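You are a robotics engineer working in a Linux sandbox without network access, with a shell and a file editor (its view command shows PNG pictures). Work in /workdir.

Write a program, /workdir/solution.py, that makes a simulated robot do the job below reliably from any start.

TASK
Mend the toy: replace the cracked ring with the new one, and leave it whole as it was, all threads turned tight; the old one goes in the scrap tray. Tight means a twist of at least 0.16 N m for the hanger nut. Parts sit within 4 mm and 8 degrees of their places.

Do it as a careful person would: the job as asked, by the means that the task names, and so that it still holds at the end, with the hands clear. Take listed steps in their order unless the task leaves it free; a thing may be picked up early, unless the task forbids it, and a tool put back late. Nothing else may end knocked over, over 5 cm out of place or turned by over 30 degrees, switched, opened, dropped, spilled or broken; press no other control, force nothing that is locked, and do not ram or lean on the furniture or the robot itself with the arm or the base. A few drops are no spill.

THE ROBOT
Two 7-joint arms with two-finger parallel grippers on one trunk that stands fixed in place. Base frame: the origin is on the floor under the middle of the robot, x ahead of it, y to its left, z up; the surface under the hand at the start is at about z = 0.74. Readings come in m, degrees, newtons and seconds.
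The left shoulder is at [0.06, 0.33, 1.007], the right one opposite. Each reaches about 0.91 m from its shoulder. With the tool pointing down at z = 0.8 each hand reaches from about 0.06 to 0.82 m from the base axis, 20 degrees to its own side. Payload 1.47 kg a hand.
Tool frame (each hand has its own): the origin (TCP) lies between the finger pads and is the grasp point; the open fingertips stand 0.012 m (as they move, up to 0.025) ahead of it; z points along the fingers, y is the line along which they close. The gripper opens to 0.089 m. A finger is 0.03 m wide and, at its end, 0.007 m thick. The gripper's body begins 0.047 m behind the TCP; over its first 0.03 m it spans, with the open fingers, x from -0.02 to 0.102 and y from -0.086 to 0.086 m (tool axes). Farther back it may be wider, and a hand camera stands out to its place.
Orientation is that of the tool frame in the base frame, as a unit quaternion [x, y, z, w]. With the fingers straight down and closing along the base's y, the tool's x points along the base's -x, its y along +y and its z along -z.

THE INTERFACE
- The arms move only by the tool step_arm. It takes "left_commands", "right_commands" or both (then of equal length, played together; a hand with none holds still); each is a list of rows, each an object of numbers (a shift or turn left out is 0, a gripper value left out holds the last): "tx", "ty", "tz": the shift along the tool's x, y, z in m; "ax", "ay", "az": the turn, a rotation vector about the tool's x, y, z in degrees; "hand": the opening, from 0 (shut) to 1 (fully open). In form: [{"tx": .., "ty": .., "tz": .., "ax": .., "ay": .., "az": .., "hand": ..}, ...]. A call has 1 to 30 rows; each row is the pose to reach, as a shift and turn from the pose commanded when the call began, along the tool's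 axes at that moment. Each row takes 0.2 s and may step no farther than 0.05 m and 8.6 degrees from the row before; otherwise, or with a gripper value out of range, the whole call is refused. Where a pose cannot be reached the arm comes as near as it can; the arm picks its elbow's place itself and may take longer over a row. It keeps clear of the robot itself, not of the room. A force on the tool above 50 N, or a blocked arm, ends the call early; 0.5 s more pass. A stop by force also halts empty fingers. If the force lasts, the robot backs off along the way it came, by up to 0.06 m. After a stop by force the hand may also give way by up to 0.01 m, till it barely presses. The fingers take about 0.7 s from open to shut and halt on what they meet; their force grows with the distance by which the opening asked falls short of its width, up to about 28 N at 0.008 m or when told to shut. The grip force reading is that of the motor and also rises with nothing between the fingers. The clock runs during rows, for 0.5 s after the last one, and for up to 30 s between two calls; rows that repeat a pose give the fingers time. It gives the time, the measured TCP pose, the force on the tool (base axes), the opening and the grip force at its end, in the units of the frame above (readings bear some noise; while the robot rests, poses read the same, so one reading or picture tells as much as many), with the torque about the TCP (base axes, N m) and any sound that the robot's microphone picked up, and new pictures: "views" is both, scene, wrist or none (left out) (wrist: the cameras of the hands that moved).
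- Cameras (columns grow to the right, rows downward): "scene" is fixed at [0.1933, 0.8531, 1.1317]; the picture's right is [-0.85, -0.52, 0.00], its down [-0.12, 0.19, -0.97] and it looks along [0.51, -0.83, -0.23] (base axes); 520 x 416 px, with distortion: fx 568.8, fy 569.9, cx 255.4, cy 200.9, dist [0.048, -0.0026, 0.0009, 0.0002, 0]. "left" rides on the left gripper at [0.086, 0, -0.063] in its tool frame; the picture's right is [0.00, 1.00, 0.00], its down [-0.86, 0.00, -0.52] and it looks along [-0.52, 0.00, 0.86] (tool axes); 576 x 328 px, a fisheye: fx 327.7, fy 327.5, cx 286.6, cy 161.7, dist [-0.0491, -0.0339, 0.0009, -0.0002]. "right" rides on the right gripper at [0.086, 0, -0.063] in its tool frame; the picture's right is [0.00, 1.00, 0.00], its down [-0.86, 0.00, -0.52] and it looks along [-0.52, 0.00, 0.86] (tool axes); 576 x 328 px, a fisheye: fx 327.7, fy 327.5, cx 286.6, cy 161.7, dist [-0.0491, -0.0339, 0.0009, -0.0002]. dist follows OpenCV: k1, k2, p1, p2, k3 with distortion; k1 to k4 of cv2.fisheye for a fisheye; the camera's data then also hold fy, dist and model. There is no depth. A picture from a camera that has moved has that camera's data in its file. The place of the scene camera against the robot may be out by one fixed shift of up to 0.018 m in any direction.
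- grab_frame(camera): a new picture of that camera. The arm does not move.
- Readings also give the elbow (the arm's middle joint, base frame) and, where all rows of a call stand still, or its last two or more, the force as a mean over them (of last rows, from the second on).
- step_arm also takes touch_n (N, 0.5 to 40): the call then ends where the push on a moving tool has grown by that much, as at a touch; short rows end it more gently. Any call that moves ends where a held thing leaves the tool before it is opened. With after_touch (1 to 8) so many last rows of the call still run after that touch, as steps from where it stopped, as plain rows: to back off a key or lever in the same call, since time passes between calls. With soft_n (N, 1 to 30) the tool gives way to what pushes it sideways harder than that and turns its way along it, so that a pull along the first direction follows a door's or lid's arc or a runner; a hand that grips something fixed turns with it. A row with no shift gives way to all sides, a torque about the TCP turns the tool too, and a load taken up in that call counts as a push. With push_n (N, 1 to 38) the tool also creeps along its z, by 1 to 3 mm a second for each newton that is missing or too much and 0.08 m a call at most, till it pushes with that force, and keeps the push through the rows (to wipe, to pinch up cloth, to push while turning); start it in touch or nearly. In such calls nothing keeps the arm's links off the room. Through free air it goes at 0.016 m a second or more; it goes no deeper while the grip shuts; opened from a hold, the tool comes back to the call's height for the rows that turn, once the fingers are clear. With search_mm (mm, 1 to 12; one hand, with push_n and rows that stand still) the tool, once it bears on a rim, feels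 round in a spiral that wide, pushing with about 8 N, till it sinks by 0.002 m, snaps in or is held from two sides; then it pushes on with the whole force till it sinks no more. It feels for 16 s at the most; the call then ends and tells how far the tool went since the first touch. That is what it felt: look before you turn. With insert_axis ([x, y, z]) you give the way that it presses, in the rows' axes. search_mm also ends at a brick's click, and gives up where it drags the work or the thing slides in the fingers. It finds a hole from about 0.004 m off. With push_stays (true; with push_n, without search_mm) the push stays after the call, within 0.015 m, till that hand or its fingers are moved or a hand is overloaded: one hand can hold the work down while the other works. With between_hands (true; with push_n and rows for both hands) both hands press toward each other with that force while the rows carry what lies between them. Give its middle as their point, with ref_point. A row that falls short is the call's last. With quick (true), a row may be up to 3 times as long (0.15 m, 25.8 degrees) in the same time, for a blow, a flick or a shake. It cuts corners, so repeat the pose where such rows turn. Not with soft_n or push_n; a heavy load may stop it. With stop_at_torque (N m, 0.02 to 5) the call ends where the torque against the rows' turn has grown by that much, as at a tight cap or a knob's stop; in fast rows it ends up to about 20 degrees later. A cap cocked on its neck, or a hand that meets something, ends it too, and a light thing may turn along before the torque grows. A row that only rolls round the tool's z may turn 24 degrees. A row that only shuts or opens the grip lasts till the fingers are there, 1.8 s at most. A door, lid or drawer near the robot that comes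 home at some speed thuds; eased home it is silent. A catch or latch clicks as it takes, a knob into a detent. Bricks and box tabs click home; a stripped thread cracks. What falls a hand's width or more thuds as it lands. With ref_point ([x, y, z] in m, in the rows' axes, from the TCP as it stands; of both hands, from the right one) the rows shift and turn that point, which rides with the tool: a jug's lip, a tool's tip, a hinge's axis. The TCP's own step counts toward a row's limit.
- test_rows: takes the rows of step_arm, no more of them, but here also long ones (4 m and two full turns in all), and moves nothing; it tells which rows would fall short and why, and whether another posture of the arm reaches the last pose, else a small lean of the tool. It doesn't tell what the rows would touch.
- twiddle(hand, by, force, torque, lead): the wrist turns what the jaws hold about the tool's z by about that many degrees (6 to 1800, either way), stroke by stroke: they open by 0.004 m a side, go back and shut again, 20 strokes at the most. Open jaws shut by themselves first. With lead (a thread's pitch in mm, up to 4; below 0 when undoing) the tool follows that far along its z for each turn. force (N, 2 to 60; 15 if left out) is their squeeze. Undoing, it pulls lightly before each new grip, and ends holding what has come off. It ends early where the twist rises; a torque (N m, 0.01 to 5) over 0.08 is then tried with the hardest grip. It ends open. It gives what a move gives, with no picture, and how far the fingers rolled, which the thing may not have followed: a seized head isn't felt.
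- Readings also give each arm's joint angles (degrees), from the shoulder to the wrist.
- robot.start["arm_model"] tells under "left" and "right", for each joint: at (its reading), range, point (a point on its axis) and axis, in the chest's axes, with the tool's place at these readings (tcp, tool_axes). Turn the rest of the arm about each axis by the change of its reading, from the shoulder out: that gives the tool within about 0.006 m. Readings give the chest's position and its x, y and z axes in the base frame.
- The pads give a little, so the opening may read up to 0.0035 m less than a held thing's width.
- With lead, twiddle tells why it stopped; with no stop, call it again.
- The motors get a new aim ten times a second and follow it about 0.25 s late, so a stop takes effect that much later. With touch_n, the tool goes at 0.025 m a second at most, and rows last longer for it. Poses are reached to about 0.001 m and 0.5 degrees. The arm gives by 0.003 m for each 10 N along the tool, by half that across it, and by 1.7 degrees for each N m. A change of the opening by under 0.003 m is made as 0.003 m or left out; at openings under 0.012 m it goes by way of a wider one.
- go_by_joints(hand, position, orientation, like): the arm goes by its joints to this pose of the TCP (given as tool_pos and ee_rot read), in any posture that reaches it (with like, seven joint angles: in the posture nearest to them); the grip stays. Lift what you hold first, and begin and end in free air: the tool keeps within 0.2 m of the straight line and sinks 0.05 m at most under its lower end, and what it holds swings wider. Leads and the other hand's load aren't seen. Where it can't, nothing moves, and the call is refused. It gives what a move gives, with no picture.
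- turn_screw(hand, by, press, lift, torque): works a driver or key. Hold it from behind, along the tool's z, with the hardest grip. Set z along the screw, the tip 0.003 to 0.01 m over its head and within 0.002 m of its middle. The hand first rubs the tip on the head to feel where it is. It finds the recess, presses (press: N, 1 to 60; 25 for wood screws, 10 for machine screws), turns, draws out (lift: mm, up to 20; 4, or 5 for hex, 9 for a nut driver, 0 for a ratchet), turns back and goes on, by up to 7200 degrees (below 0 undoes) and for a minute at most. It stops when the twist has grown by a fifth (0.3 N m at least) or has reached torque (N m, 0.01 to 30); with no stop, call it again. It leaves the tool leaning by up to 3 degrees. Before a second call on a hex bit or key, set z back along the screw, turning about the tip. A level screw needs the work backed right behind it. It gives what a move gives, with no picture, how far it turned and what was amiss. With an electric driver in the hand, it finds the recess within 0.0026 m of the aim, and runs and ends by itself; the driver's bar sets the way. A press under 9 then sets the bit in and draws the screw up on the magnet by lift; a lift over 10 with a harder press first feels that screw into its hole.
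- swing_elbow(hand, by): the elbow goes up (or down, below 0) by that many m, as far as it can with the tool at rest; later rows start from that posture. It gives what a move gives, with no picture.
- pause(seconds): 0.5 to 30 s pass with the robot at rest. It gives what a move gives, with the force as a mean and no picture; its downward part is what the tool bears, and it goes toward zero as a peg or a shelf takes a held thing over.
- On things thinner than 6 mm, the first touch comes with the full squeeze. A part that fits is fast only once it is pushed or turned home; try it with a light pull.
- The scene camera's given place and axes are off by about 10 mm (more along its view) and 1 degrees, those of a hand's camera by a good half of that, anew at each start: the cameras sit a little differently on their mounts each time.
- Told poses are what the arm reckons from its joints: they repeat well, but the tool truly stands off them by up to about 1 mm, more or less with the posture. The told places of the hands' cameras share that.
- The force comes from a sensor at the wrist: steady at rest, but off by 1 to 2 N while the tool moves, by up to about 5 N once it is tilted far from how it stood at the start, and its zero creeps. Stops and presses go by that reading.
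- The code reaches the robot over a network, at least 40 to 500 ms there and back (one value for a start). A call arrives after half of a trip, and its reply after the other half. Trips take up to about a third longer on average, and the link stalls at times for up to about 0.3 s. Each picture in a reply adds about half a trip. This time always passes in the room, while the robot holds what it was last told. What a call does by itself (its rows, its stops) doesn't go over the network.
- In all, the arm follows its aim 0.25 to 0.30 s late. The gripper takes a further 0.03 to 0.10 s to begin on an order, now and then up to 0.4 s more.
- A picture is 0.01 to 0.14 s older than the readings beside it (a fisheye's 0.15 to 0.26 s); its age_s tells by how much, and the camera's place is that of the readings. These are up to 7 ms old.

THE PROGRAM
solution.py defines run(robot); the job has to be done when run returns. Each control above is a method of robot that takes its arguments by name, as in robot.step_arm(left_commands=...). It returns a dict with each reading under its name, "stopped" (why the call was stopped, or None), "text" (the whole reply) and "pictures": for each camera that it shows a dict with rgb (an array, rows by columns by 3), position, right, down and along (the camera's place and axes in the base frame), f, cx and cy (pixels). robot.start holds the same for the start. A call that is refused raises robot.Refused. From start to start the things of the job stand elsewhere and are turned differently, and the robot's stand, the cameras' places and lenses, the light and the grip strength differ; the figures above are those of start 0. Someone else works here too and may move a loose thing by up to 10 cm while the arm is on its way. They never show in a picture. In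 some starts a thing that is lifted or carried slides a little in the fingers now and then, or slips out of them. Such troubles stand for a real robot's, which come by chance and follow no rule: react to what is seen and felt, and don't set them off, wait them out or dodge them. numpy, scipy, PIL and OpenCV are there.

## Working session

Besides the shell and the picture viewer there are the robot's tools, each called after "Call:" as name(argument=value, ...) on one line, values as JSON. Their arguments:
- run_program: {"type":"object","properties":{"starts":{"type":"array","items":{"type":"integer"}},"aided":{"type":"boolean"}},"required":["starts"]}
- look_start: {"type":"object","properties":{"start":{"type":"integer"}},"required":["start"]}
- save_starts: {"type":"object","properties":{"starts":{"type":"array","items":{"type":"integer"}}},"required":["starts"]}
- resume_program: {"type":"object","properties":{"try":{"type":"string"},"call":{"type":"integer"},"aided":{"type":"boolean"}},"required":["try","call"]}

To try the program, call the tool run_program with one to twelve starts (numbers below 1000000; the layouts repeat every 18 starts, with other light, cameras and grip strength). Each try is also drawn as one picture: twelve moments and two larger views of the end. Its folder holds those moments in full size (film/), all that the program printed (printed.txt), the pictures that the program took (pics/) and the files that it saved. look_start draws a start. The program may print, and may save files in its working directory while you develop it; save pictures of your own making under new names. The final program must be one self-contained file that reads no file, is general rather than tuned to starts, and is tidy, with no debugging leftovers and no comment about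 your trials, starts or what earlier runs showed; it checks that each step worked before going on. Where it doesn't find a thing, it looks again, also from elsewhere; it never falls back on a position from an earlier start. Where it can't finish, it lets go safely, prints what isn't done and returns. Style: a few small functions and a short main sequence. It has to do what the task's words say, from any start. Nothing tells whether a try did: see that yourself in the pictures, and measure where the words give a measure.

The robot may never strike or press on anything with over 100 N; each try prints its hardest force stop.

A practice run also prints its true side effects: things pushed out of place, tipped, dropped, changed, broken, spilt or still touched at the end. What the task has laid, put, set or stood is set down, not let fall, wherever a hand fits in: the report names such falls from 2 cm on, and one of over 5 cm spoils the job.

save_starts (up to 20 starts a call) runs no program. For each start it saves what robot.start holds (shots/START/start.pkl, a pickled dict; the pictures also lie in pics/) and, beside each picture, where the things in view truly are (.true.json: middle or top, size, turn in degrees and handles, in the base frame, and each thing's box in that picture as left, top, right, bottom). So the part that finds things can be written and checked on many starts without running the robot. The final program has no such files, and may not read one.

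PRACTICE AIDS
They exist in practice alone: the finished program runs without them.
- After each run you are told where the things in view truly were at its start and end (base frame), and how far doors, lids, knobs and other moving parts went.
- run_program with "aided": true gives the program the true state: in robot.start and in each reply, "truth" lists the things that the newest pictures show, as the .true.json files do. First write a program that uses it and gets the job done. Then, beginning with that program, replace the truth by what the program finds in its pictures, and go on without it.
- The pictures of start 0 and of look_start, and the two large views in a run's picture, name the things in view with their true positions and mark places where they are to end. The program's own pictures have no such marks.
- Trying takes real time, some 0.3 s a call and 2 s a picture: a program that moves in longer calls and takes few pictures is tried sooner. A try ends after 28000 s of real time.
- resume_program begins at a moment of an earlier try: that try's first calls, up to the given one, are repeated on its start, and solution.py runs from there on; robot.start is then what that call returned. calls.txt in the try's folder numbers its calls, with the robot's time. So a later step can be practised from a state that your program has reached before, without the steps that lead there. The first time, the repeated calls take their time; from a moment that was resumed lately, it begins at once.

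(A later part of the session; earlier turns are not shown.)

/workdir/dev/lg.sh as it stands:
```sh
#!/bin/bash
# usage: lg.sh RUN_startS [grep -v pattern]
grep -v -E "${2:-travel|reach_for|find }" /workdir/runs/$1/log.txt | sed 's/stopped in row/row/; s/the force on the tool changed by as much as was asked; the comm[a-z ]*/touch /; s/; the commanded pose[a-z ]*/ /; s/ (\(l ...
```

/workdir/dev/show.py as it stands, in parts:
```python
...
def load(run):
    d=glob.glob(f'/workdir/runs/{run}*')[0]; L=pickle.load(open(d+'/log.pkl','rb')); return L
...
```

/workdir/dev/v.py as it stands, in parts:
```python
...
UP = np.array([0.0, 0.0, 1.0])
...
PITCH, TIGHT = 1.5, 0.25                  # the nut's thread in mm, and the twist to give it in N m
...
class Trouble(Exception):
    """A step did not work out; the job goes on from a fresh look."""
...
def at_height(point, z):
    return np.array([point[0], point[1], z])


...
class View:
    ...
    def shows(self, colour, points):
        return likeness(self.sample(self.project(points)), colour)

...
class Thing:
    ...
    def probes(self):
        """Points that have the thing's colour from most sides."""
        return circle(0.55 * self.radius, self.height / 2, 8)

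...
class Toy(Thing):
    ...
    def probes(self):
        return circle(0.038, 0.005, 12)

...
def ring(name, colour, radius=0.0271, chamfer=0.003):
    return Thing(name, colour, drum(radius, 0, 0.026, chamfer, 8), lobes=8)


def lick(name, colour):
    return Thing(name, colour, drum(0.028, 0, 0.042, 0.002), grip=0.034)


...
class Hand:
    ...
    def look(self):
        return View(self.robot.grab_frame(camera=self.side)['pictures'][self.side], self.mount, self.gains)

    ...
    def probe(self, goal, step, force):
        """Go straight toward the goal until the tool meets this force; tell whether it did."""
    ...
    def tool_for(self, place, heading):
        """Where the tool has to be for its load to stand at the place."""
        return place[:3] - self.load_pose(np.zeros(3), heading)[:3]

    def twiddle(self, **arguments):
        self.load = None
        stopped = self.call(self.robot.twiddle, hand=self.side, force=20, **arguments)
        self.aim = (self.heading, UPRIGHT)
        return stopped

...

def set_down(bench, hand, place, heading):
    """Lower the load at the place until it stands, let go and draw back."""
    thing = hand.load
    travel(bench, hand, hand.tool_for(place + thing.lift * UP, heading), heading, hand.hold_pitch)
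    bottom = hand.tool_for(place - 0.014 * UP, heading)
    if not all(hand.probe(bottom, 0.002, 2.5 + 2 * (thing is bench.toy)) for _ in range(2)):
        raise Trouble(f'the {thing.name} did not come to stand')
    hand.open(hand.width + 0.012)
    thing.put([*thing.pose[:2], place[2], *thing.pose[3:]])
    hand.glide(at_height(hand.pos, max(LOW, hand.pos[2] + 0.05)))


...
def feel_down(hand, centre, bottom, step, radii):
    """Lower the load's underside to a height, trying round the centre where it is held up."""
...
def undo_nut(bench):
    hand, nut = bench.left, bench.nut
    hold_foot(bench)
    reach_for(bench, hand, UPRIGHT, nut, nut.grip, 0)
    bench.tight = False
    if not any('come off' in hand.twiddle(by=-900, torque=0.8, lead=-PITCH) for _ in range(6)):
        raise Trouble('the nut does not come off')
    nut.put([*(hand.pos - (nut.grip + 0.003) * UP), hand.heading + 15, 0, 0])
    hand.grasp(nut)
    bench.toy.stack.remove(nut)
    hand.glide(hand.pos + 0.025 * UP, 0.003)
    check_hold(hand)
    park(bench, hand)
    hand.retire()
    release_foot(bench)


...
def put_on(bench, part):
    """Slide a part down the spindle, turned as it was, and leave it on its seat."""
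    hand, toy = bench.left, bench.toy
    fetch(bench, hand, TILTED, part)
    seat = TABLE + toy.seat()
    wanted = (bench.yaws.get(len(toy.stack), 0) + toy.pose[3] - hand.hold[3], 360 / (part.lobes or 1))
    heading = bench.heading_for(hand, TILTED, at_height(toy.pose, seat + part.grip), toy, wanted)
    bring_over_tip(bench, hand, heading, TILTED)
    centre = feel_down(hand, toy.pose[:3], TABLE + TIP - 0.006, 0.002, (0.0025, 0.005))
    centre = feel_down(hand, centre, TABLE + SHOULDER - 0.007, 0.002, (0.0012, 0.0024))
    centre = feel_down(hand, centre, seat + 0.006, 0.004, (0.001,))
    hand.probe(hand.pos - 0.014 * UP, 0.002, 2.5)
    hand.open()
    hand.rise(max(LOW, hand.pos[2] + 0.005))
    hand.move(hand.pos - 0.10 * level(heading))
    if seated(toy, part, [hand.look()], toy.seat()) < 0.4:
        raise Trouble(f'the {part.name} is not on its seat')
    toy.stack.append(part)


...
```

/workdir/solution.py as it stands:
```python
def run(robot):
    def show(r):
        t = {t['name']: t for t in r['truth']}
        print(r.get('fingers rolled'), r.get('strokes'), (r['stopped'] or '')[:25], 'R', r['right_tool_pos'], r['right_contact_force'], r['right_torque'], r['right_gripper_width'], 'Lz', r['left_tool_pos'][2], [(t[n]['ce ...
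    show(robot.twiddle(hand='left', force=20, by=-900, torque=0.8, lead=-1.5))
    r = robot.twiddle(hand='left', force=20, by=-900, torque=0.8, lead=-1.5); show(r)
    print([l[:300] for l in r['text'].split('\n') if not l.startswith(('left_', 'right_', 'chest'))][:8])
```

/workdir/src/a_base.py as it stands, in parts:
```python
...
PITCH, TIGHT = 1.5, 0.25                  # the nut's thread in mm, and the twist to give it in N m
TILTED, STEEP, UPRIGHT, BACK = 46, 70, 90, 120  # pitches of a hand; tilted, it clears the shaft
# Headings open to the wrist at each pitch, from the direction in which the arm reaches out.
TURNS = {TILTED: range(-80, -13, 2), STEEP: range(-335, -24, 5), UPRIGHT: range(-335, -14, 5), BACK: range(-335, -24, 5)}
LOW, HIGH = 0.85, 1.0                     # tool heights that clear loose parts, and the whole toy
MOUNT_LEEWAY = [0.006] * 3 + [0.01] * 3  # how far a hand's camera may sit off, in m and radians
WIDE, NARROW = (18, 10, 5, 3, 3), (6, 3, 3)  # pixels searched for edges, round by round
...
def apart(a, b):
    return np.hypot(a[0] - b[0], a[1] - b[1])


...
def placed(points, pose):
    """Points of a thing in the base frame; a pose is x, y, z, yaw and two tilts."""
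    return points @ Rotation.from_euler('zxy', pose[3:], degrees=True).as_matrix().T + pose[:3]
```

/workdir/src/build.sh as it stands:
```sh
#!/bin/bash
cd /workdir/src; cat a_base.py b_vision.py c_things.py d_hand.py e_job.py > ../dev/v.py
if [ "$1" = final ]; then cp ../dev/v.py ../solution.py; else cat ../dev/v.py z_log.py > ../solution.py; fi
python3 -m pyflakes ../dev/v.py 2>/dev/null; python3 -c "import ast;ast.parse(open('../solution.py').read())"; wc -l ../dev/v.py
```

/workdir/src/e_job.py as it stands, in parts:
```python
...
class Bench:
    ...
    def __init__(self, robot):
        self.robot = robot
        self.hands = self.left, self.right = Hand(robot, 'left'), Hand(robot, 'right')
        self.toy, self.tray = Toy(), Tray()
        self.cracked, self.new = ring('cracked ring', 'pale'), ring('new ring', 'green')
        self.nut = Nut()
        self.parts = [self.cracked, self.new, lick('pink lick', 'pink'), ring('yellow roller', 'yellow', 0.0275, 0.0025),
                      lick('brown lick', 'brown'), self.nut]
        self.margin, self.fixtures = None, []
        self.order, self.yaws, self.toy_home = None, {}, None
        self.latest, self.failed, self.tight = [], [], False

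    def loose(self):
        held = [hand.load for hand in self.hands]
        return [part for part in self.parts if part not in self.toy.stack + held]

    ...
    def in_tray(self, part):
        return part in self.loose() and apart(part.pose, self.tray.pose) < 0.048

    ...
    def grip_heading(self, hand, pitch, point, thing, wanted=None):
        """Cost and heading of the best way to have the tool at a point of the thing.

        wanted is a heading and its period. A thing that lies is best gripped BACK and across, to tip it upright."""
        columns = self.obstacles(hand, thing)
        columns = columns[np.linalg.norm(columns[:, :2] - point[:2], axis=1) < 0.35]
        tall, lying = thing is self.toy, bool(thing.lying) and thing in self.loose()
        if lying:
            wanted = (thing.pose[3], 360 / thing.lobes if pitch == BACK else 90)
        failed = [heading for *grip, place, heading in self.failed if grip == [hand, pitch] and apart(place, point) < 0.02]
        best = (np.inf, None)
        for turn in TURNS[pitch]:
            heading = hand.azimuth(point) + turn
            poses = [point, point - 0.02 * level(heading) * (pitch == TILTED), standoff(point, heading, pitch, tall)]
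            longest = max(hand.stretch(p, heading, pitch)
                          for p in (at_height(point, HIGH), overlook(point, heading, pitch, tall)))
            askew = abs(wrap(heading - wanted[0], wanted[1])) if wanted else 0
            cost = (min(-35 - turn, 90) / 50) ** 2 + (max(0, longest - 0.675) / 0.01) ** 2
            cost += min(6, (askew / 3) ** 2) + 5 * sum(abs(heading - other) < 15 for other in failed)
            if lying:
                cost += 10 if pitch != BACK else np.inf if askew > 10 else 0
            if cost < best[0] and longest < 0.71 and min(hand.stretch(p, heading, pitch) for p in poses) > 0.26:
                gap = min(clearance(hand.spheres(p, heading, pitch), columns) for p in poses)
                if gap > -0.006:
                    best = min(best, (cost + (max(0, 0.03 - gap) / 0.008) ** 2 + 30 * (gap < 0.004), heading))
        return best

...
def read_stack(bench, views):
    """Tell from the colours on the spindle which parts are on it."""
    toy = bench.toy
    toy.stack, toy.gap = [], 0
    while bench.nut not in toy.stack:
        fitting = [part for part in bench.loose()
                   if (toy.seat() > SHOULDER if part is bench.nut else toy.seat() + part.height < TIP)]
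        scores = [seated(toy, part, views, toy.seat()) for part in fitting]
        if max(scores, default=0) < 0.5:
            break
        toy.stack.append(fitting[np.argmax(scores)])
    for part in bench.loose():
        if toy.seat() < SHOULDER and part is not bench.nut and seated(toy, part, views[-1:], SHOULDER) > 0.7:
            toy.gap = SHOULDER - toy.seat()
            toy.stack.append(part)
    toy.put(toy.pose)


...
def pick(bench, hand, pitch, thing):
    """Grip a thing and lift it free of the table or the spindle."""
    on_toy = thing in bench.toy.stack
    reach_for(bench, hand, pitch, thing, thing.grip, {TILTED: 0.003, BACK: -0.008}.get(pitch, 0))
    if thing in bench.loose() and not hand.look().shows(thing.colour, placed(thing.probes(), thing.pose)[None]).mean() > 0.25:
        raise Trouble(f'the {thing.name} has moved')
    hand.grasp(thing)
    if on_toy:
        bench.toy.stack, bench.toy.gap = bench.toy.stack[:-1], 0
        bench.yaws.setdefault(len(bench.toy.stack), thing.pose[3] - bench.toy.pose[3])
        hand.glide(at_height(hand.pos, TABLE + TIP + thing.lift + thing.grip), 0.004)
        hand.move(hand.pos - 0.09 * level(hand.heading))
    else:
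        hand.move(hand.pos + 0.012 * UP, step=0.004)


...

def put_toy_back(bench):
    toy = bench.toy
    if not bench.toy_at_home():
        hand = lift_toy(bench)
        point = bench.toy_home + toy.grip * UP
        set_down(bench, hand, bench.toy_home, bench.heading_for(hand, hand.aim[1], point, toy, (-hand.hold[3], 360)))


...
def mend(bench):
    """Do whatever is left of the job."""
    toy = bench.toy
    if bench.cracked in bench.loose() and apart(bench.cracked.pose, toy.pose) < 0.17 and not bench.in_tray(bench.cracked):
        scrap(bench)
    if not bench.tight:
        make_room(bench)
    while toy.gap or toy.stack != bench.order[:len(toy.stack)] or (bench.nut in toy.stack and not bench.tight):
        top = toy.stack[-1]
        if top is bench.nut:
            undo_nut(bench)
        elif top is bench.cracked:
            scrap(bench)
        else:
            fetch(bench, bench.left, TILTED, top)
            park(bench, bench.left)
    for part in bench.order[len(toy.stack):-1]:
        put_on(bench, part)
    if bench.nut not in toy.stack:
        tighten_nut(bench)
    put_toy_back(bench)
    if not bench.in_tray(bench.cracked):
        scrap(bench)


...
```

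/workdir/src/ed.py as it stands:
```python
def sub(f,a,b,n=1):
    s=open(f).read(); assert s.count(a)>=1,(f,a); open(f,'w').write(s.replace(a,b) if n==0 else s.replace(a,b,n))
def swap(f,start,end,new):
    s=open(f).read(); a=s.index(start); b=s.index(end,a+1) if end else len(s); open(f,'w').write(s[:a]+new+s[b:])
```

```bash
cd /workdir; for r in 5 8 4; do echo == $r; dev/lg.sh 026_start$r "find |inspect|pause" 175 | grep -B7 -A1 TROUBLE | cut -c1-175; done; grep -h "~" runs/026_start5/log.txt | cut -c1-130
```

```text
== 5
 210 618.4 pick left 46 new ring
 210 618.4 reach_for left 46 new ring 0.03 0.003
 211 621.4 travel l [0.471, 0.157, 1.0] -66 70 [12, -15, 4, 132, 21, 52, 118]
 213 622.8 locate new ring [0.5126, 0.0636] 0.85 err [-0.4, 0.6, -0.0] yaw -0 ty -66.0 tilt 0
 217 635.1 travel l [0.495, 0.103, 0.85] -67 46 [22, 6, -1, 139, 88, 30, 56]
 218 635.1 locate new ring [0.5131, 0.0624] 0.59 err [0.1, -0.6, -0.0] yaw 0 ty -66.0 tilt 0
 220 643.2 ~ ring ([0.513, 0.063, 0.753], -66.0, 0) -> ([0.519, -0.022, 0.753], -64.0, 0)
 225 649.7 TROUBLE pick the fingers did not close on the new ring support [0.59, 0.58, 0.59, 0.59] [[26.0, 23.0, -1.0, 129.0, 105.0, 29.0, 41.0], [24.0, -18.0, -12.0, 117.0, -
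 225 649.7 survey
--
 366 945.4 reach_for left 46 brown lick 0.034 0.003
 368 950.3 travel l [0.455, 0.34, 1.0] -43 70 [-9, -25, 0, 140, 20, 54, 117]
 370 951.5 locate brown lick [0.5293, 0.2702] 0.8 err [-0.7, 0.2, 0.0] yaw 87 ty -87.0 tilt 0
 374 963.6 travel l [0.498, 0.299, 0.85] -43 46 [10, -2, -14, 148, 89, 30, 53]
 375 963.6 locate brown lick [0.5299, 0.2692] 0.52 err [-0.1, -0.8, 0.0] yaw 87 ty -87.0 tilt 0
 382 978.7 bring_over_tip left -42.42 46
 384 981.9 * step_arm left row 6: the held thing left the tool [0.5935, 0.1915, 0.8016] [-0.1, -0.1, -0.1] 0.0409 
 384 981.9 TROUBLE travel the brown lick slipped from the fingers support [0.52, 0.5, 0.51, 0.52] [[17.0, 21.0, -5.0, 126.0, 109.0, 23.0, 48.0], [23.0, -18.0, -11.0, 117.0, -4
 384 981.9 survey
== 8
 316 814.0 travel l [0.426, 0.536, 0.85] -10 46 [-5, -6, -32, 152, 88, 28, 52]
 317 814.0 locate yellow roller [0.4695, 0.5296] 0.79 err [-0.5, -0.4, 0.0] yaw -3 ty -22.0 tilt 0
 325 829.2 bring_over_tip left -41.16 46
 328 835.2 travel l [0.476, 0.295, 0.85] -41 46 [11, -6, -13, 153, 92, 28, 53]
 329 835.2 locate toy [0.5456, 0.2338] 0.48 err [-0.4, -0.2, 0.0] yaw 60 ty -60.0 tilt 0
 330 835.2 hold yellow roller [2.2, -0.8, -29.8] tilt [-0.8, -0.6] w 0.0538 0.75 err [-0.7, -0.4, 0.5] yaw -3 ty -54.0 tilt 0
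 333 840.7 hold yellow roller [3.1, -0.5, -30.6] tilt [-2.7, -3.6] w 0.0531 0.7 err [-0.0, -0.4, 2.5] yaw -3 ty -55.0 tilt 3
 333 840.7 TROUBLE bring_over_tip the yellow roller has shifted in the fingers support [0.75, 0.7, 0.69, 0.7] [[11.0, -12.0, -4.0, 141.0, 63.0, 25.0, 93.0], [8.0, -18.0, 1.0, 
 333 840.7 survey
== 4
 92 307.6 travel l [0.612, 0.17, 1.0] -58 70 [6, 9, 6, 105, 17, 53, 125]
 94 309.0 locate toy [0.6659, 0.081] 0.79 err [-0.1, -2.0, -0.0] yaw 151 ty -151.0 tilt 0
 98 320.0 travel l [0.617, 0.16, 0.851] -58 46 [0, 20, 12, 120, 75, 28, 67]
 99 320.0 locate toy [0.6651, 0.0825] 0.82 err [-0.9, -0.5, -0.0] yaw 151 ty -151.0 tilt 0
 106 337.6 park left
 106 337.6 set_down left [0.51, 0.27, 0.74] -29.59
 109 343.4 * step_arm left row 6: the held thing left the tool [0.5083, 0.2712, 0.8206] [-0.2, -0.2, -0.3] 0.0411 
 109 343.4 TROUBLE travel the brown lick slipped from the fingers support [0.79, 0.82, 0.82, 0.82] [[-1.0, 4.0, 7.0, 145.0, 123.0, 19.0, 38.0], [8.0, -18.0, 1.0, 117.0, 0.0, 8
 109 343.4 survey
--
 329 784.9 reach_for left 46 brown lick 0.034 0.003
 331 789.7 travel l [0.438, 0.334, 1.0] -45 70 [-17, -28, 7, 142, 24, 57, 113]
 333 790.8 locate brown lick [0.5109, 0.261] 0.87 err [-0.1, -1.0, 0.0] yaw 133 ty -133.0 tilt 0
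 336 800.6 travel l [0.482, 0.292, 0.85] -47 46 [1, -4, -5, 151, 87, 32, 52]
 337 800.6 locate brown lick [0.5108, 0.2611] 0.74 err [-0.2, -0.9, 0.0] yaw 133 ty -133.0 tilt 0
 345 814.8 bring_over_tip left -46.45 46
 347 817.5 * step_arm left row 5: the held thing left the tool [0.5879, 0.1635, 0.8018] [0.2, -0.1, -0.2] 0.0411 
 347 817.5 TROUBLE travel the brown lick slipped from the fingers support [0.87, 0.74, 0.74, 0.74] [[11.0, 22.0, 4.0, 125.0, 106.0, 20.0, 48.0], [-3.0, -19.0, 10.0, 117.0, 3.0
 347 817.5 survey
--
 367 862.1 reach_for left 46 brown lick 0.034 0.003
 368 864.1 travel l [0.456, 0.291, 1.0] -38 70 [0, -27, 0, 143, 16, 49, 134]
 370 865.1 locate brown lick [0.537, 0.228] 0.86 err [-1.0, -1.0, -0.0] yaw 129 ty -129.0 tilt 0
 374 876.2 travel l [0.503, 0.255, 0.85] -38 46 [31, -2, -24, 148, 104, 21, 51]
 375 876.2 locate brown lick [0.5371, 0.228] 0.78 err [-0.9, -1.0, -0.0] yaw 129 ty -129.0 tilt 0
 382 889.4 bring_over_tip left -38.51 46
 384 892.1 * step_arm left row 5: the held thing left the tool [0.5921, 0.1369, 0.8021] [0.7, 0.1, -0.4] 0.0407 
 384 892.1 TROUBLE travel the brown lick slipped from the fingers support [0.86, 0.78, 0.78, 0.78] [[39.0, 24.0, -19.0, 123.0, 121.0, 20.0, 50.0], [-4.0, -19.0, 11.0, 117.0, 4
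 384 892.1 survey
  58  131.7     ~ toy spindle ([0.657, 0.129, 0.829], -100.0, 0) -> ([0.662, 0.134, 0.829], -100.0, 0)
 172  523.6     ~ pink salt lick ([0.75, 0.39, 0.763], -92.0, 3) -> ([0.75, 0.389, 0.761], -93.0, 0)
 220  643.2      ~ ring ([0.513, 0.063, 0.753], -66.0, 0) -> ([0.519, -0.022, 0.753], -64.0, 0)
 283  786.9     ~ toy spindle ([0.662, 0.134, 0.829], -100.0, 0) -> ([0.661, 0.131, 0.829], -99.0, 0)
 454 1134.1     ~ toy spindle ([0.661, 0.131, 0.829], -99.0, 0) -> ([0.665, 0.135, 0.829], -98.0, 0)
```

```bash
cd /workdir/src; cat > p.py <<'E'
from ed import *
sub('e_job.py', '''    centre = feel_down(hand, centre, seat + 0.006, 0.004, (0.001,))
    hand.probe(hand.pos - 0.014 * UP, 0.002, 2.5)
''', '''    centre = feel_down(hand, centre, seat + 0.025, 0.004, (0.001,))
    lower_until_standing(hand, at_height(centre, seat))
''')
sub('e_job.py', '''    bottom = hand.tool_for(place - 0.014 * UP, heading)
    if not all(hand.probe(bottom, 0.002, 2.5 + 2 * (thing is bench.toy)) for _ in range(2)):
        raise Trouble(f'the {thing.name} did not come to stand')
''', '''    lower_until_standing(hand, place, 4.5 if thing is bench.toy else 2.5)
''')
sub('e_job.py', '''def set_down(''', '''def lower_until_standing(hand, place, force=2.5):
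    """Lower the load toward the place until two touches running show that it stands."""
    bottom = hand.tool_for(place - 0.014 * UP, hand.aim[0])
    if not all(hand.probe(bottom, 0.002, force) for _ in range(2)):
        raise Trouble(f'the {hand.load.name} did not come to stand')


def set_down(''')
sub('e_job.py', '''    if not any('come off' in hand.twiddle(by=-900, torque=0.8, lead=-PITCH) for _ in range(6)):
''', '''    limits = (0.8, 0.3, 0.3, 0.8, 0.8, 0.8)  # once it is loose, a hard twist would turn the toy instead
    if not any('come off' in hand.twiddle(by=-900, torque=limit, lead=-PITCH) for limit in limits):
''')
E
python3 p.py; ./build.sh; awk 'length>120 {print FILENAME": "FNR": "length}' a_base.py b_vision.py c_things.py d_hand.py e_job.py; python3 -m pyflakes ../dev/v.py; grep -n "^def \|^class " ../dev/v.py | wc -l; grep -n "toy_home\b" e_job.py | head -3; grep -n "cracked ring" ../runs/026_start3/log.txt | head -8 | cut -c1-140; dev=../dev; $dev/lg.sh 026_start3 "zzz" | sed -n '1,40p' | cut -c1-140
```

```text
1220 ../dev/v.py
a_base.py: 18: 121
e_job.py: 12: 121
e_job.py: 60: 123
e_job.py: 342: 126
e_job.py: 614: 122
68
15:        self.order, self.yaws, self.toy_home = None, {}, None
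29:        return self.toy_home is None or apart(self.toy.pose, self.toy_home) < 0.015
467:        if bench.toy_home is None:
77: 165  520.5    pick right 46 cracked ring
78: 165  520.5     reach_for right 46 cracked ring 0.03 0.003
81: 168  526.3      locate cracked ring [0.6691, 0.1816] 0.67 err [-0.9, 1.6, -0.0] yaw -3 true yaw -172.0 tilt 0
88: 189  577.4    hold cracked ring [3.8, 1.4, -30.2] tilt [0.6, 0.4] w 0.0529 0.67 err [0.2, 1.8, 1.1] yaw -4 true yaw -179.0 tilt 1
198: 408 1151.1    inspect cracked ring [0.671, -0.052] [0.681, -0.051, 0.74, 1.719] 0.72 0
199: 408 1151.1   find cracked ring [0.681, -0.051, 0.74, 1.719] 0.72 
 1 1.8 * go_by_joints right [0.4399, -0.2703, 1.0795] [-0.4, 0.2, -0.3] 0.0888 
 2 3.8 * go_by_joints left [0.4403, 0.3898, 1.0795] [0.0, 0.1, 0.0] 0.0888 
 2 3.8 survey
 8 9.3 find toy [0.67, 0.163, 0.74, 0.0] 0.82 
 27 52.0 stack ['pale', 'pink', 'yellow', 'brown', 'red']
 27 52.0 calibrated left [4.9, -4.1, 1.0] [0.32, 0.23, 0.28] [0.76, 0.84, 0.86, 0.76] err [0.2, 1.7, -0.0] yaw 173 ty -173.0 tilt 0
 37 73.0 calibrated right [2.6, 0.4, -5.4] [0.79, 0.56, -0.03] [0.72, 0.86, 0.86, 0.78] err [0.2, 1.7, -0.0] yaw 173 ty -173.0 tilt 0
 37 73.0 find scrap tray [0.675, -0.048, 0.74, 90.402] 0.82 
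 40 87.6 inspect new ring [0.53, 0.04] [0.531, 0.041, 0.74, 41.475] 0.82 0
 40 87.6 find new ring [0.531, 0.041, 0.74, 41.475] 0.82 
 40 87.6 mend
 40 87.6 make_room
 40 87.6 undo_nut
 40 87.6 hold_foot
 42 91.1 reach_for right 46 toy 0.037 0.022
 43 95.6 travel r [0.545, 0.161, 1.0] 8 70 [43, 32, 9, 72, -20, 62, -130]
 45 96.9 locate toy [0.6693, 0.1782] 0.71 err [2.3, 2.2, -0.0] yaw 173 ty -173.0 tilt 0
 48 108.0 travel r [0.558, 0.169, 0.85] 5 46 [56, 39, -7, 92, -61, 31, -84]
 49 108.0 locate toy [0.6676, 0.1775] 0.85 err [0.6, 1.5, -0.0] yaw 173 ty -173.0 tilt 0
 56 125.7 * step_arm right row 5: touch [0.646, 0.1768, 0.7731] [-0.3, -0.3, 1.1] 0.064 
 57 130.2 * step_arm right [0.6501, 0.1794, 0.7725] [0.8, -0.2, 18.8] 0.0651 
 57 130.2 ~ toy spindle ([0.667, 0.176, 0.829], -173.0, 0) -> ([0.67, 0.181, 0.829], -173.0, 0)
 58 133.0 pause 0.0625 [0.02, -0.08, -0.03] [-1.3, -1.7, 19.9]
 59 135.8 pause 0.0625 [0.01, -0.1, -0.03] [-1.2, -1.6, 19.8]
 59 135.8 reach_for left 90 hanger nut 0.027 0
 60 139.3 travel l [0.67, 0.181, 1.0] -39 90 [14, 33, 0, 67, 0, 81, 155]
 62 140.6 locate toy [0.6699, 0.1826] 0.37 err [-0.1, 1.6, -0.0] yaw 173 ty -173.0 tilt 0
 65 146.9 travel l [0.67, 0.183, 0.989] -39 90 [14, 32, 0, 69, 0, 78, 155]
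 66 146.9 locate toy [0.6697, 0.1821] 0.37 err [-0.3, 1.1, -0.0] yaw 173 ty -173.0 tilt 0
 69 215.7 * twiddle left [0.6697, 0.1813, 0.9372] [0.6, -0.2, 0.3] 0.0648 -720.0 5
 70 276.6 * twiddle left it has come off its thread and is still held [0.6702, 0.1811, 0.9454] [0.6, -0.3, -0.7] 0.044 -730.0 5
 73 281.1 hold hanger nut [-1.4, 0.3, -29.0] tilt [0.0, 2.4] w 0.0437 0.7 err [-1.5, 1.7, -0.7] yaw -1 ty -159.0 tilt 1
 73 281.1 park left
 73 281.1 set_down left [0.63, 0.37, 0.74] -35.99
 77 296.5 travel l [0.631, 0.369, 0.797] -36 90 [15, 33, -21, 103, 16, 46, 130]
 78 300.8 * step_arm left row 17: touch [0.6304, 0.3684, 0.7684] [0.2, -0.3, -0.3] 0.0437 
 79 302.1 * step_arm left row 3: touch [0.6312, 0.3691, 0.7683] [0.2, -0.2, -0.6] 0.0437 
 84 315.5 * go_by_joints left [0.4393, 0.3899, 1.0798] [0.5, -0.7, 0.0] 0.0559 
 84 315.5 release_foot
 85 317.7 * step_arm right row 6: the held thing left the tool [0.6482, 0.1763, 0.7728] [-0.4, 0.1, 1.3] 0.0636 
python3.13: No module named pyflakes
```

```bash
cd /workdir/src; cat > p.py <<'E'
from ed import *
sub('a_base.py', "TURNS = {TILTED: range(-80, -13, 2), STEEP: range(-335, -24, 5), UPRIGHT: range(-335, -14, 5), BACK: range(-335, -24, 5)}",
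 "TURNS = {TILTED: range(-80, -13, 2), STEEP: range(-335, -24, 5),\n         UPRIGHT: range(-335, -14, 5), BACK: range(-335, -24, 5)}")
sub('a_base.py', '''TILTED, STEEP, UPRIGHT, BACK = 46, 70, 90, 120  # pitches of a hand; tilted, it clears the shaft
''', '''# Pitches of a hand: tilted, it clears the shaft; leaning back, it can tip a fallen part upright.
TILTED, STEEP, UPRIGHT, BACK = 46, 70, 90, 120
''')
sub('a_base.py', '''LOW, HIGH = 0.85, 1.0                     # tool heights that clear loose parts, and the whole toy
MOUNT_LEEWAY = [0.006] * 3 + [0.01] * 3  # how far''', '''LOW, HIGH = 0.85, 1.0                        # tool heights that clear loose parts, and the whole toy
MOUNT_LEEWAY = [0.006] * 3 + [0.01] * 3      # how far''')
sub('e_job.py', '''        self.parts = [self.cracked, self.new, lick('pink lick', 'pink'), ring('yellow roller', 'yellow', 0.0275, 0.0025),
                      lick('brown lick', 'brown'), self.nut]''', '''        self.parts = [self.cracked, self.new, lick('pink lick', 'pink'),
                      ring('yellow roller', 'yellow', 0.0275, 0.0025), lick('brown lick', 'brown'), self.nut]''')
sub('e_job.py', '''        failed = [heading for *grip, place, heading in self.failed if grip == [hand, pitch] and apart(place, point) < 0.02]''',
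'''        failed = [heading for *grip, place, heading in self.failed
                  if grip == [hand, pitch] and apart(place, point) < 0.02]''')
sub('e_job.py', '''    if thing in bench.loose() and not hand.look().shows(thing.colour, placed(thing.probes(), thing.pose)[None]).mean() > 0.25:
''', '''    probes = placed(thing.probes(), thing.pose)[None]
    if thing in bench.loose() and not hand.look().shows(thing.colour, probes).mean() > 0.25:
''')
sub('e_job.py', '''    toy = bench.toy
    if bench.cracked in bench.loose() and apart(bench.cracked.pose, toy.pose) < 0.17 and not bench.in_tray(bench.cracked):
''', '''    toy, cracked = bench.toy, bench.cracked
    if cracked in bench.loose() and apart(cracked.pose, toy.pose) < 0.17 and not bench.in_tray(cracked):
''')
sub('e_job.py', "        elif top is bench.cracked:\n", "        elif top is cracked:\n")
sub('e_job.py', "    put_toy_back(bench)\n    if not bench.in_tray(bench.cracked):", "    put_toy_back(bench)\n    if not bench.in_tray(cracked):")
sub('e_job.py', '''        self.margin, self.fixtures = None, []
        self.order, self.yaws, self.toy_home = None, {}, None
        self.latest, self.failed, self.tight = [], [], False
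''', '''        self.margin, self.fixtures = None, []  # distances to the edge of the bare table, and what stands beyond
        self.order, self.yaws, self.toy_home, self.tight = None, {}, None, False
        self.latest, self.failed = [], []      # ways of gripping: the one in use, and those that ended in trouble
''')
E
python3 p.py; ./build.sh final; awk 'length>120 {print FNR": "length}' ../solution.py; sed -n '76,84p;208,216p;368,376p' ../solution.py; cp ../solution.py ../my/final_v1.py
```

```text
1224 ../dev/v.py


def placed(points, pose):
    """Points of a thing in the base frame; a pose is x, y, z, yaw and two tilts."""
    return points @ Rotation.from_euler('zxy', pose[3:], degrees=True).as_matrix().T + pose[:3]


# ---------------------------------------------------------------- pictures

                best = (pose, support)
        if best[1] > 0.6:
            break
    return best


# ---------------------------------------------------------------- things

class Thing:
        fits.append((support - 0.04 * bool(lie), pose, lie))
    return max(fits, key=lambda fit: fit[0])


# ---------------------------------------------------------------- hands

class Hand:
    """One arm with its gripper and its camera."""
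```

Call:
run_program(starts=[1000,1001,1002,1003,1004,1005,1006,1007,1008,1009])

```text
start 1000: the program ran to its end; ended at 1097 s after 426 calls; force stops 0; side effects: none; picture: runs/031_start1000/film.png
truly, at the start (base frame, m): toy spindle middle [0.558, 0.191, 0.829], turned -115.0 degrees; ring middle [0.56, 0.403, 0.753], turned 97.0 degrees; pink salt lick middle [0.558, 0.191, 0.817], turned -115.0 degrees; yellow roller middle [0.558, 0.191, 0.851], turned -115.0 degrees; brown molasses lick middle [0.558, 0.191, 0.885], turned -115.0 degrees; hanger nut middle [0.558, 0.191, 0.93], turned -115.0 degrees; cracked ring middle [0.558, 0.191, 0.783], turned -115.0 degrees; toy scrap top [0.625, -0.05, 0.744], turned -90.0 degrees
truly, at the end (base frame, m): toy spindle middle [0.561, 0.208, 0.829], turned -111.0 degrees; ring middle [0.561, 0.207, 0.783], turned 72.0 degrees; pink salt lick middle [0.561, 0.207, 0.817], turned -111.0 degrees; yellow roller middle [0.562, 0.207, 0.851], turned -110.0 degrees; brown molasses lick middle [0.562, 0.207, 0.885], turned -112.0 degrees; hanger nut middle [0.561, 0.208, 0.93], turned -116.0 degrees; cracked ring middle [0.627, -0.049, 0.757], turned -125.0 degrees; toy scrap top [0.625, -0.05, 0.744], turned -90.0 degrees; scrap tray middle [0.625, -0.05, 0.755], turned -90.0 degrees
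The toy is mended.

start 1001: the program ran to its end; ended at 1161 s after 434 calls; force stops 0; side effects: none; picture: runs/031_start1001/film.png
truly, at the start (base frame, m): toy spindle middle [0.468, 0.118, 0.829], turned -98.0 degrees; ring middle [0.602, 0.146, 0.753], turned -3.0 degrees; pink salt lick middle [0.468, 0.118, 0.817], turned -98.0 degrees; yellow roller middle [0.468, 0.118, 0.851], turned -98.0 degrees; brown molasses lick middle [0.468, 0.118, 0.885], turned -98.0 degrees; hanger nut middle [0.468, 0.118, 0.93], turned -98.0 degrees; cracked ring middle [0.468, 0.118, 0.783], turned -98.0 degrees; toy scrap top [0.625, -0.15, 0.744], turned -90.0 degrees
truly, at the end (base frame, m): toy spindle middle [0.473, 0.129, 0.829], turned -96.0 degrees; ring middle [0.473, 0.129, 0.783], turned -10.0 degrees; pink salt lick middle [0.473, 0.129, 0.817], turned -97.0 degrees; yellow roller middle [0.473, 0.129, 0.851], turned -98.0 degrees; brown molasses lick middle [0.473, 0.129, 0.885], turned -98.0 degrees; hanger nut middle [0.473, 0.129, 0.93], turned 79.0 degrees; cracked ring middle [0.627, -0.15, 0.757], turned -108.0 degrees; toy scrap top [0.625, -0.15, 0.744], turned -90.0 degrees; scrap tray middle [0.625, -0.15, 0.755], turned -90.0 degrees
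The toy is mended.

start 1002: the program ran to its end; ended at 1312 s after 470 calls; force stops 0; side effects: none; picture: runs/031_start1002/film.png
truly, at the start (base frame, m): toy spindle middle [0.672, 0.322, 0.829], turned -129.0 degrees; ring middle [0.635, 0.09, 0.753], turned -114.0 degrees; pink salt lick middle [0.672, 0.322, 0.817], turned -129.0 degrees; yellow roller middle [0.672, 0.322, 0.851], turned -129.0 degrees; brown molasses lick middle [0.672, 0.322, 0.885], turned -129.0 degrees; hanger nut middle [0.672, 0.322, 0.93], turned -129.0 degrees; cracked ring middle [0.672, 0.322, 0.783], turned -129.0 degrees; toy scrap top [0.725, -0.05, 0.744], turned -90.0 degrees; scrap tray middle [0.725, -0.05, 0.755], turned -90.0 degrees
truly, at the end (base frame, m): toy spindle middle [0.672, 0.321, 0.829], turned -126.0 degrees; ring middle [0.672, 0.321, 0.783], turned -88.0 degrees; pink salt lick middle [0.672, 0.321, 0.817], turned -125.0 degrees; yellow roller middle [0.672, 0.321, 0.851], turned -123.0 degrees; brown molasses lick middle [0.671, 0.321, 0.885], turned -126.0 degrees; hanger nut middle [0.672, 0.321, 0.93], turned 45.0 degrees; cracked ring middle [0.728, -0.047, 0.757], turned -164.0 degrees; toy scrap top [0.725, -0.05, 0.744], turned -90.0 degrees
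The toy is mended.

start 1003: the program ran to its end; ended at 1252 s after 429 calls; force stops 0; side effects: none; picture: runs/031_start1003/film.png
truly, at the start (base frame, m): toy spindle middle [0.678, 0.191, 0.829], turned -79.0 degrees; ring middle [0.616, 0.047, 0.753], turned 45.0 degrees; pink salt lick middle [0.678, 0.191, 0.817], turned -79.0 degrees; yellow roller middle [0.678, 0.191, 0.851], turned -79.0 degrees; brown molasses lick middle [0.678, 0.191, 0.885], turned -79.0 degrees; hanger nut middle [0.678, 0.191, 0.93], turned -79.0 degrees; cracked ring middle [0.678, 0.191, 0.783], turned -79.0 degrees; toy scrap top [0.725, -0.2, 0.744], turned -90.0 degrees
truly, at the end (base frame, m): toy spindle middle [0.686, 0.198, 0.829], turned -77.0 degrees; ring middle [0.686, 0.197, 0.783], turned 57.0 degrees; pink salt lick middle [0.686, 0.197, 0.817], turned -77.0 degrees; yellow roller middle [0.687, 0.198, 0.851], turned -77.0 degrees; brown molasses lick middle [0.687, 0.197, 0.885], turned -77.0 degrees; hanger nut middle [0.686, 0.198, 0.93], turned -92.0 degrees; cracked ring middle [0.727, -0.2, 0.757], turned -99.0 degrees; toy scrap top [0.725, -0.2, 0.744], turned -90.0 degrees; scrap tray middle [0.725, -0.2, 0.755], turned -90.0 degrees
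The toy is mended.

start 1004: the program ran to its end; ended at 1340 s after 477 calls; force stops 0; side effects: none; picture: runs/031_start1004/film.png
truly, at the start (base frame, m): toy spindle middle [0.551, 0.247, 0.829], turned -99.0 degrees; ring middle [0.499, 0.056, 0.753], turned 125.0 degrees; pink salt lick middle [0.551, 0.247, 0.817], turned -99.0 degrees; yellow roller middle [0.551, 0.247, 0.851], turned -99.0 degrees; brown molasses lick middle [0.551, 0.247, 0.885], turned -99.0 degrees; hanger nut middle [0.551, 0.247, 0.93], turned -99.0 degrees; cracked ring middle [0.551, 0.247, 0.783], turned -99.0 degrees; toy scrap top [0.675, -0.15, 0.744], turned -90.0 degrees; stall toy leaflet middle [0.799, 0.23, 0.873], turned -84.0 degrees
truly, at the end (base frame, m): toy spindle middle [0.556, 0.254, 0.829], turned -98.0 degrees; ring middle [0.556, 0.254, 0.783], turned 128.0 degrees; pink salt lick middle [0.555, 0.254, 0.817], turned -97.0 degrees; yellow roller middle [0.555, 0.254, 0.851], turned -99.0 degrees; brown molasses lick middle [0.555, 0.254, 0.885], turned -77.0 degrees; hanger nut middle [0.556, 0.254, 0.93], turned 67.0 degrees; cracked ring middle [0.677, -0.152, 0.757], turned -112.0 degrees; toy scrap top [0.675, -0.15, 0.744], turned -90.0 degrees; scrap tray middle [0.675, -0.15, 0.755], turned -90.0 degrees
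Looking again: the yellow roller slipped from the fingers.
The toy is mended.

start 1005: the program ran to its end; ended at 4956 s after 1226 calls; force stops 0; side effects: toy nut on the floor; picture: runs/031_start1005/film.png
truly, at the start (base frame, m): toy spindle middle [0.532, 0.185, 0.829], turned -80.0 degrees; ring middle [0.714, 0.162, 0.753], turned -25.0 degrees; pink salt lick middle [0.532, 0.185, 0.817], turned -80.0 degrees; yellow roller middle [0.532, 0.185, 0.851], turned -80.0 degrees; brown molasses lick middle [0.532, 0.185, 0.885], turned -80.0 degrees; hanger nut middle [0.532, 0.185, 0.93], turned -80.0 degrees; cracked ring middle [0.532, 0.185, 0.783], turned -80.0 degrees; toy scrap top [0.586, -0.117, 0.744], turned -116.0 degrees; scrap tray middle [0.586, -0.117, 0.755], turned -116.0 degrees
truly, at the end (base frame, m): toy spindle middle [0.533, 0.192, 0.829], turned -78.0 degrees; ring middle [0.533, 0.191, 0.783], turned -32.0 degrees; pink salt lick middle [0.533, 0.191, 0.817], turned -80.0 degrees; yellow roller middle [0.533, 0.191, 0.851], turned -78.0 degrees; brown molasses lick middle [0.532, 0.191, 0.885], turned -80.0 degrees; cracked ring middle [0.587, -0.116, 0.757], turned -118.0 degrees; toy scrap top [0.586, -0.117, 0.744], turned -116.0 degrees; scrap tray middle [0.586, -0.117, 0.755], turned -116.0 degrees
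Looking again: the hanger nut slipped from the fingers.
Looking again: the hanger nut slipped from the fingers.
Looking again: the hanger nut is nowhere to be seen.
Looking again: the hanger nut is nowhere to be seen.
Looking again: the hanger nut is nowhere to be seen.
Looking again: the hanger nut is nowhere to be seen.
Looking again: the hanger nut is nowhere to be seen.
Looking again: the hanger nut is nowhere to be seen.
Looking again: the hanger nut is nowhere to be seen.
Looking again: the hanger nut is nowhere to be seen.
Looking again: the hanger nut is nowhere to be seen.
Looking again: the hanger nut is nowhere to be seen.
Looking again: the hanger nut is nowhere to be seen.
Looking again: the hanger nut is nowhere to be seen.
Looking again: the hanger nut is nowhere to be seen.
Looking again: the hanger nut is nowhere to be seen.
Looking again: the hanger nut is nowhere to be seen.
Looking again: the hanger nut is nowhere to be seen.
Looking again: the hanger nut is nowhere to be seen.
Looking again: the hanger nut is nowhere to be seen.
Looking again: the hanger nut is nowhere to be seen.
Looking again: the hanger nut is nowhere to be seen.
Looking again: the hanger nut is nowhere to be seen.
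Looking again: the hanger nut is nowhere to be seen.
Not done: the toy is not whole; the nut is not tight

start 1006: the program ran to its end; ended at 1308 s after 536 calls; force stops 0; side effects: none; picture: runs/031_start1006/film.png
truly, at the start (base frame, m): toy spindle middle [0.628, 0.337, 0.829], turned -43.0 degrees; ring middle [0.608, 0.179, 0.753], turned -15.0 degrees; pink salt lick middle [0.628, 0.337, 0.817], turned -43.0 degrees; yellow roller middle [0.628, 0.337, 0.851], turned -43.0 degrees; brown molasses lick middle [0.628, 0.337, 0.885], turned -43.0 degrees; hanger nut middle [0.628, 0.337, 0.93], turned -43.0 degrees; cracked ring middle [0.628, 0.337, 0.783], turned -43.0 degrees; toy scrap top [0.725, -0.05, 0.744], turned -90.0 degrees
truly, at the end (base frame, m): toy spindle middle [0.629, 0.337, 0.829], turned -53.0 degrees; ring middle [0.629, 0.336, 0.783], turned -12.0 degrees; pink salt lick middle [0.629, 0.336, 0.817], turned -54.0 degrees; yellow roller middle [0.629, 0.337, 0.851], turned -46.0 degrees; brown molasses lick middle [0.629, 0.336, 0.885], turned -59.0 degrees; hanger nut middle [0.629, 0.337, 0.93], turned -10.0 degrees; cracked ring middle [0.727, -0.047, 0.757], turned -77.0 degrees; toy scrap top [0.725, -0.05, 0.744], turned -90.0 degrees
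Looking again: the yellow roller has moved.
The toy is mended.

start 1007: the program ran to its end; ended at 1192 s after 464 calls; force stops 0; side effects: none; picture: runs/031_start1007/film.png
truly, at the start (base frame, m): toy spindle middle [0.524, 0.246, 0.829], turned -91.0 degrees; ring middle [0.697, 0.201, 0.753], turned 129.0 degrees; pink salt lick middle [0.524, 0.246, 0.817], turned -91.0 degrees; yellow roller middle [0.524, 0.246, 0.851], turned -91.0 degrees; brown molasses lick middle [0.524, 0.246, 0.885], turned -91.0 degrees; hanger nut middle [0.524, 0.246, 0.93], turned -91.0 degrees; cracked ring middle [0.524, 0.246, 0.783], turned -91.0 degrees; toy scrap top [0.582, -0.023, 0.744], turned -90.0 degrees; scrap tray middle [0.582, -0.023, 0.755], turned -90.0 degrees
truly, at the end (base frame, m): toy spindle middle [0.525, 0.252, 0.829], turned -90.0 degrees; ring middle [0.525, 0.251, 0.783], turned 134.0 degrees; pink salt lick middle [0.525, 0.251, 0.817], turned -81.0 degrees; yellow roller middle [0.525, 0.251, 0.851], turned -133.0 degrees; brown molasses lick middle [0.526, 0.252, 0.885], turned -110.0 degrees; hanger nut middle [0.525, 0.252, 0.93], turned 81.0 degrees; cracked ring middle [0.586, -0.023, 0.757], turned -105.0 degrees; toy scrap top [0.582, -0.023, 0.744], turned -90.0 degrees; scrap tray middle [0.582, -0.023, 0.755], turned -90.0 degrees
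Looking again: the pink lick slipped from the fingers.
The toy is mended.

start 1008: the program ran to its end; ended at 1155 s after 458 calls; force stops 0; side effects: none; picture: runs/031_start1008/film.png
truly, at the start (base frame, m): toy spindle middle [0.585, 0.223, 0.829], turned -107.0 degrees; ring middle [0.511, 0.005, 0.753], turned -67.0 degrees; pink salt lick middle [0.585, 0.223, 0.817], turned -107.0 degrees; yellow roller middle [0.585, 0.223, 0.851], turned -107.0 degrees; brown molasses lick middle [0.585, 0.223, 0.885], turned -107.0 degrees; hanger nut middle [0.585, 0.223, 0.93], turned -107.0 degrees; cracked ring middle [0.585, 0.223, 0.783], turned -107.0 degrees; toy scrap top [0.625, -0.1, 0.744], turned -90.0 degrees; scrap tray middle [0.625, -0.1, 0.755], turned -90.0 degrees
truly, at the end (base frame, m): toy spindle middle [0.59, 0.233, 0.829], turned -108.0 degrees; ring middle [0.59, 0.232, 0.783], turned -57.0 degrees; pink salt lick middle [0.59, 0.232, 0.817], turned -105.0 degrees; yellow roller middle [0.59, 0.232, 0.851], turned -109.0 degrees; brown molasses lick middle [0.59, 0.232, 0.885], turned -101.0 degrees; hanger nut middle [0.59, 0.233, 0.93], turned -113.0 degrees; cracked ring middle [0.628, -0.099, 0.757], turned -120.0 degrees; toy scrap top [0.625, -0.1, 0.744], turned -90.0 degrees; scrap tray middle [0.625, -0.1, 0.755], turned -90.0 degrees
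Looking again: the left hand met something.
The toy is mended.

start 1009: the program ran to its end; ended at 1170 s after 451 calls; force stops 0; side effects: none; picture: runs/031_start1009/film.png
truly, at the start (base frame, m): toy spindle middle [0.607, 0.185, 0.829], turned -87.0 degrees; ring middle [0.628, 0.026, 0.753], turned 129.0 degrees; pink salt lick middle [0.607, 0.185, 0.817], turned -87.0 degrees; yellow roller middle [0.607, 0.185, 0.851], turned -87.0 degrees; brown molasses lick middle [0.607, 0.185, 0.885], turned -87.0 degrees; hanger nut middle [0.607, 0.185, 0.93], turned -87.0 degrees; cracked ring middle [0.607, 0.185, 0.783], turned -87.0 degrees; toy scrap top [0.725, -0.2, 0.744], turned -90.0 degrees
truly, at the end (base frame, m): toy spindle middle [0.614, 0.193, 0.829], turned -87.0 degrees; ring middle [0.614, 0.192, 0.783], turned 134.0 degrees; pink salt lick middle [0.614, 0.192, 0.817], turned -87.0 degrees; yellow roller middle [0.615, 0.193, 0.851], turned -87.0 degrees; brown molasses lick middle [0.615, 0.193, 0.885], turned -86.0 degrees; hanger nut middle [0.614, 0.193, 0.93], turned -99.0 degrees; cracked ring middle [0.726, -0.201, 0.757], turned -97.0 degrees; toy scrap top [0.725, -0.2, 0.744], turned -90.0 degrees; scrap tray middle [0.725, -0.2, 0.755], turned -90.0 degrees
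The toy is mended.
```

```bash
cd /workdir; ls runs/031_start1005 runs/031_start1005/pics | head -30; sed -n '60,110p' runs/031_start1005/calls.txt | tr '\n' ';' | cut -c1-1500; echo; grep -n "twiddle\|grab" runs/031_start1005/calls.txt | awk -F: '{print $2}' | awk '$1>330 && $1<470' | tr '\n' ';'
```

```text
runs/031_start1005:
calls.txt
film
film.png
pics
printed.txt
solution.py

runs/031_start1005/pics:
000_left.json
000_left.png
000_right.json
000_right.png
000_scene.json
000_scene.png
009_left.json
009_left.png
010_right.json
010_right.png
015_left.json
015_left.png
017_left.json
017_left.png
020_left.json
020_left.png
022_left.json
022_left.png
025_left.json
025_left.png
027_left.json
60 143.1 s pause;61 146.0 s pause;62 148.9 s pause;63 151.8 s pause;64 154.7 s pause;65 157.6 s pause;66 160.5 s pause;67 163.4 s pause;68 166.2 s pause;69 169.2 s step_arm;70 170.5 s step_arm;71 170.9 s grab_frame;72 173.7 s step_arm;73 175.7 s step_arm;74 176.1 s grab_frame;75 180.8 s step_arm;76 182.4 s step_arm;77 184.0 s step_arm;78 259.2 s twiddle;79 318.2 s twiddle;80 319.6 s step_arm;81 322.8 s step_arm;82 323.2 s grab_frame;83 325.2 s step_arm;84 327.9 s step_arm;85 333.6 s step_arm;86 337.6 s step_arm;87 341.8 s step_arm;88 343.2 s step_arm;89 344.7 s step_arm;90 349.1 s step_arm;91 352.0 s step_arm;92 354.1 s step_arm;93 356.1 s step_arm;94 358.3 s step_arm;95 359.8 s step_arm;96 361.9 s step_arm;97 364.8 s step_arm;98 369.1 s step_arm;99 370.6 s step_arm;100 372.1 s step_arm;101 374.6 s step_arm;102 376.2 s step_arm;103 376.6 s grab_frame;104 378.4 s step_arm;105 380.5 s step_arm;106 386.2 s step_arm;107 388.9 s step_arm;108 389.3 s grab_frame;109 391.6 s step_arm;110 396.5 s step_arm;

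332 919.0 s grab_frame;336 929.0 s grab_frame;342 939.7 s grab_frame;343 941.2 s grab_frame;346 946.9 s grab_frame;357 969.6 s grab_frame;364 985.0 s grab_frame;369 997.8 s grab_frame;383 1031.6 s grab_frame;387 1042.6 s grab_frame;392 1053.0 s grab_frame;407 1083.9 s grab_frame;408 1084.5 s grab_frame;410 1088.3 s grab_frame;413 1098.5 s grab_frame;416 1108.5 s grab_frame;421 1133.6 s grab_frame;426 1146.4 s grab_frame;429 1153.2 s grab_frame;439 1174.3 s grab_frame;440 1174.9 s grab_frame;442 1178.7 s grab_frame;445 1187.9 s grab_frame;448 1196.6 s grab_frame;451 1215.6 s grab_frame;454 1236.7 s grab_frame;457 1256.0 s grab_frame;460 1275.7 s grab_frame;464 1302.2 s grab_frame;469 1331.6 s grab_frame;
```

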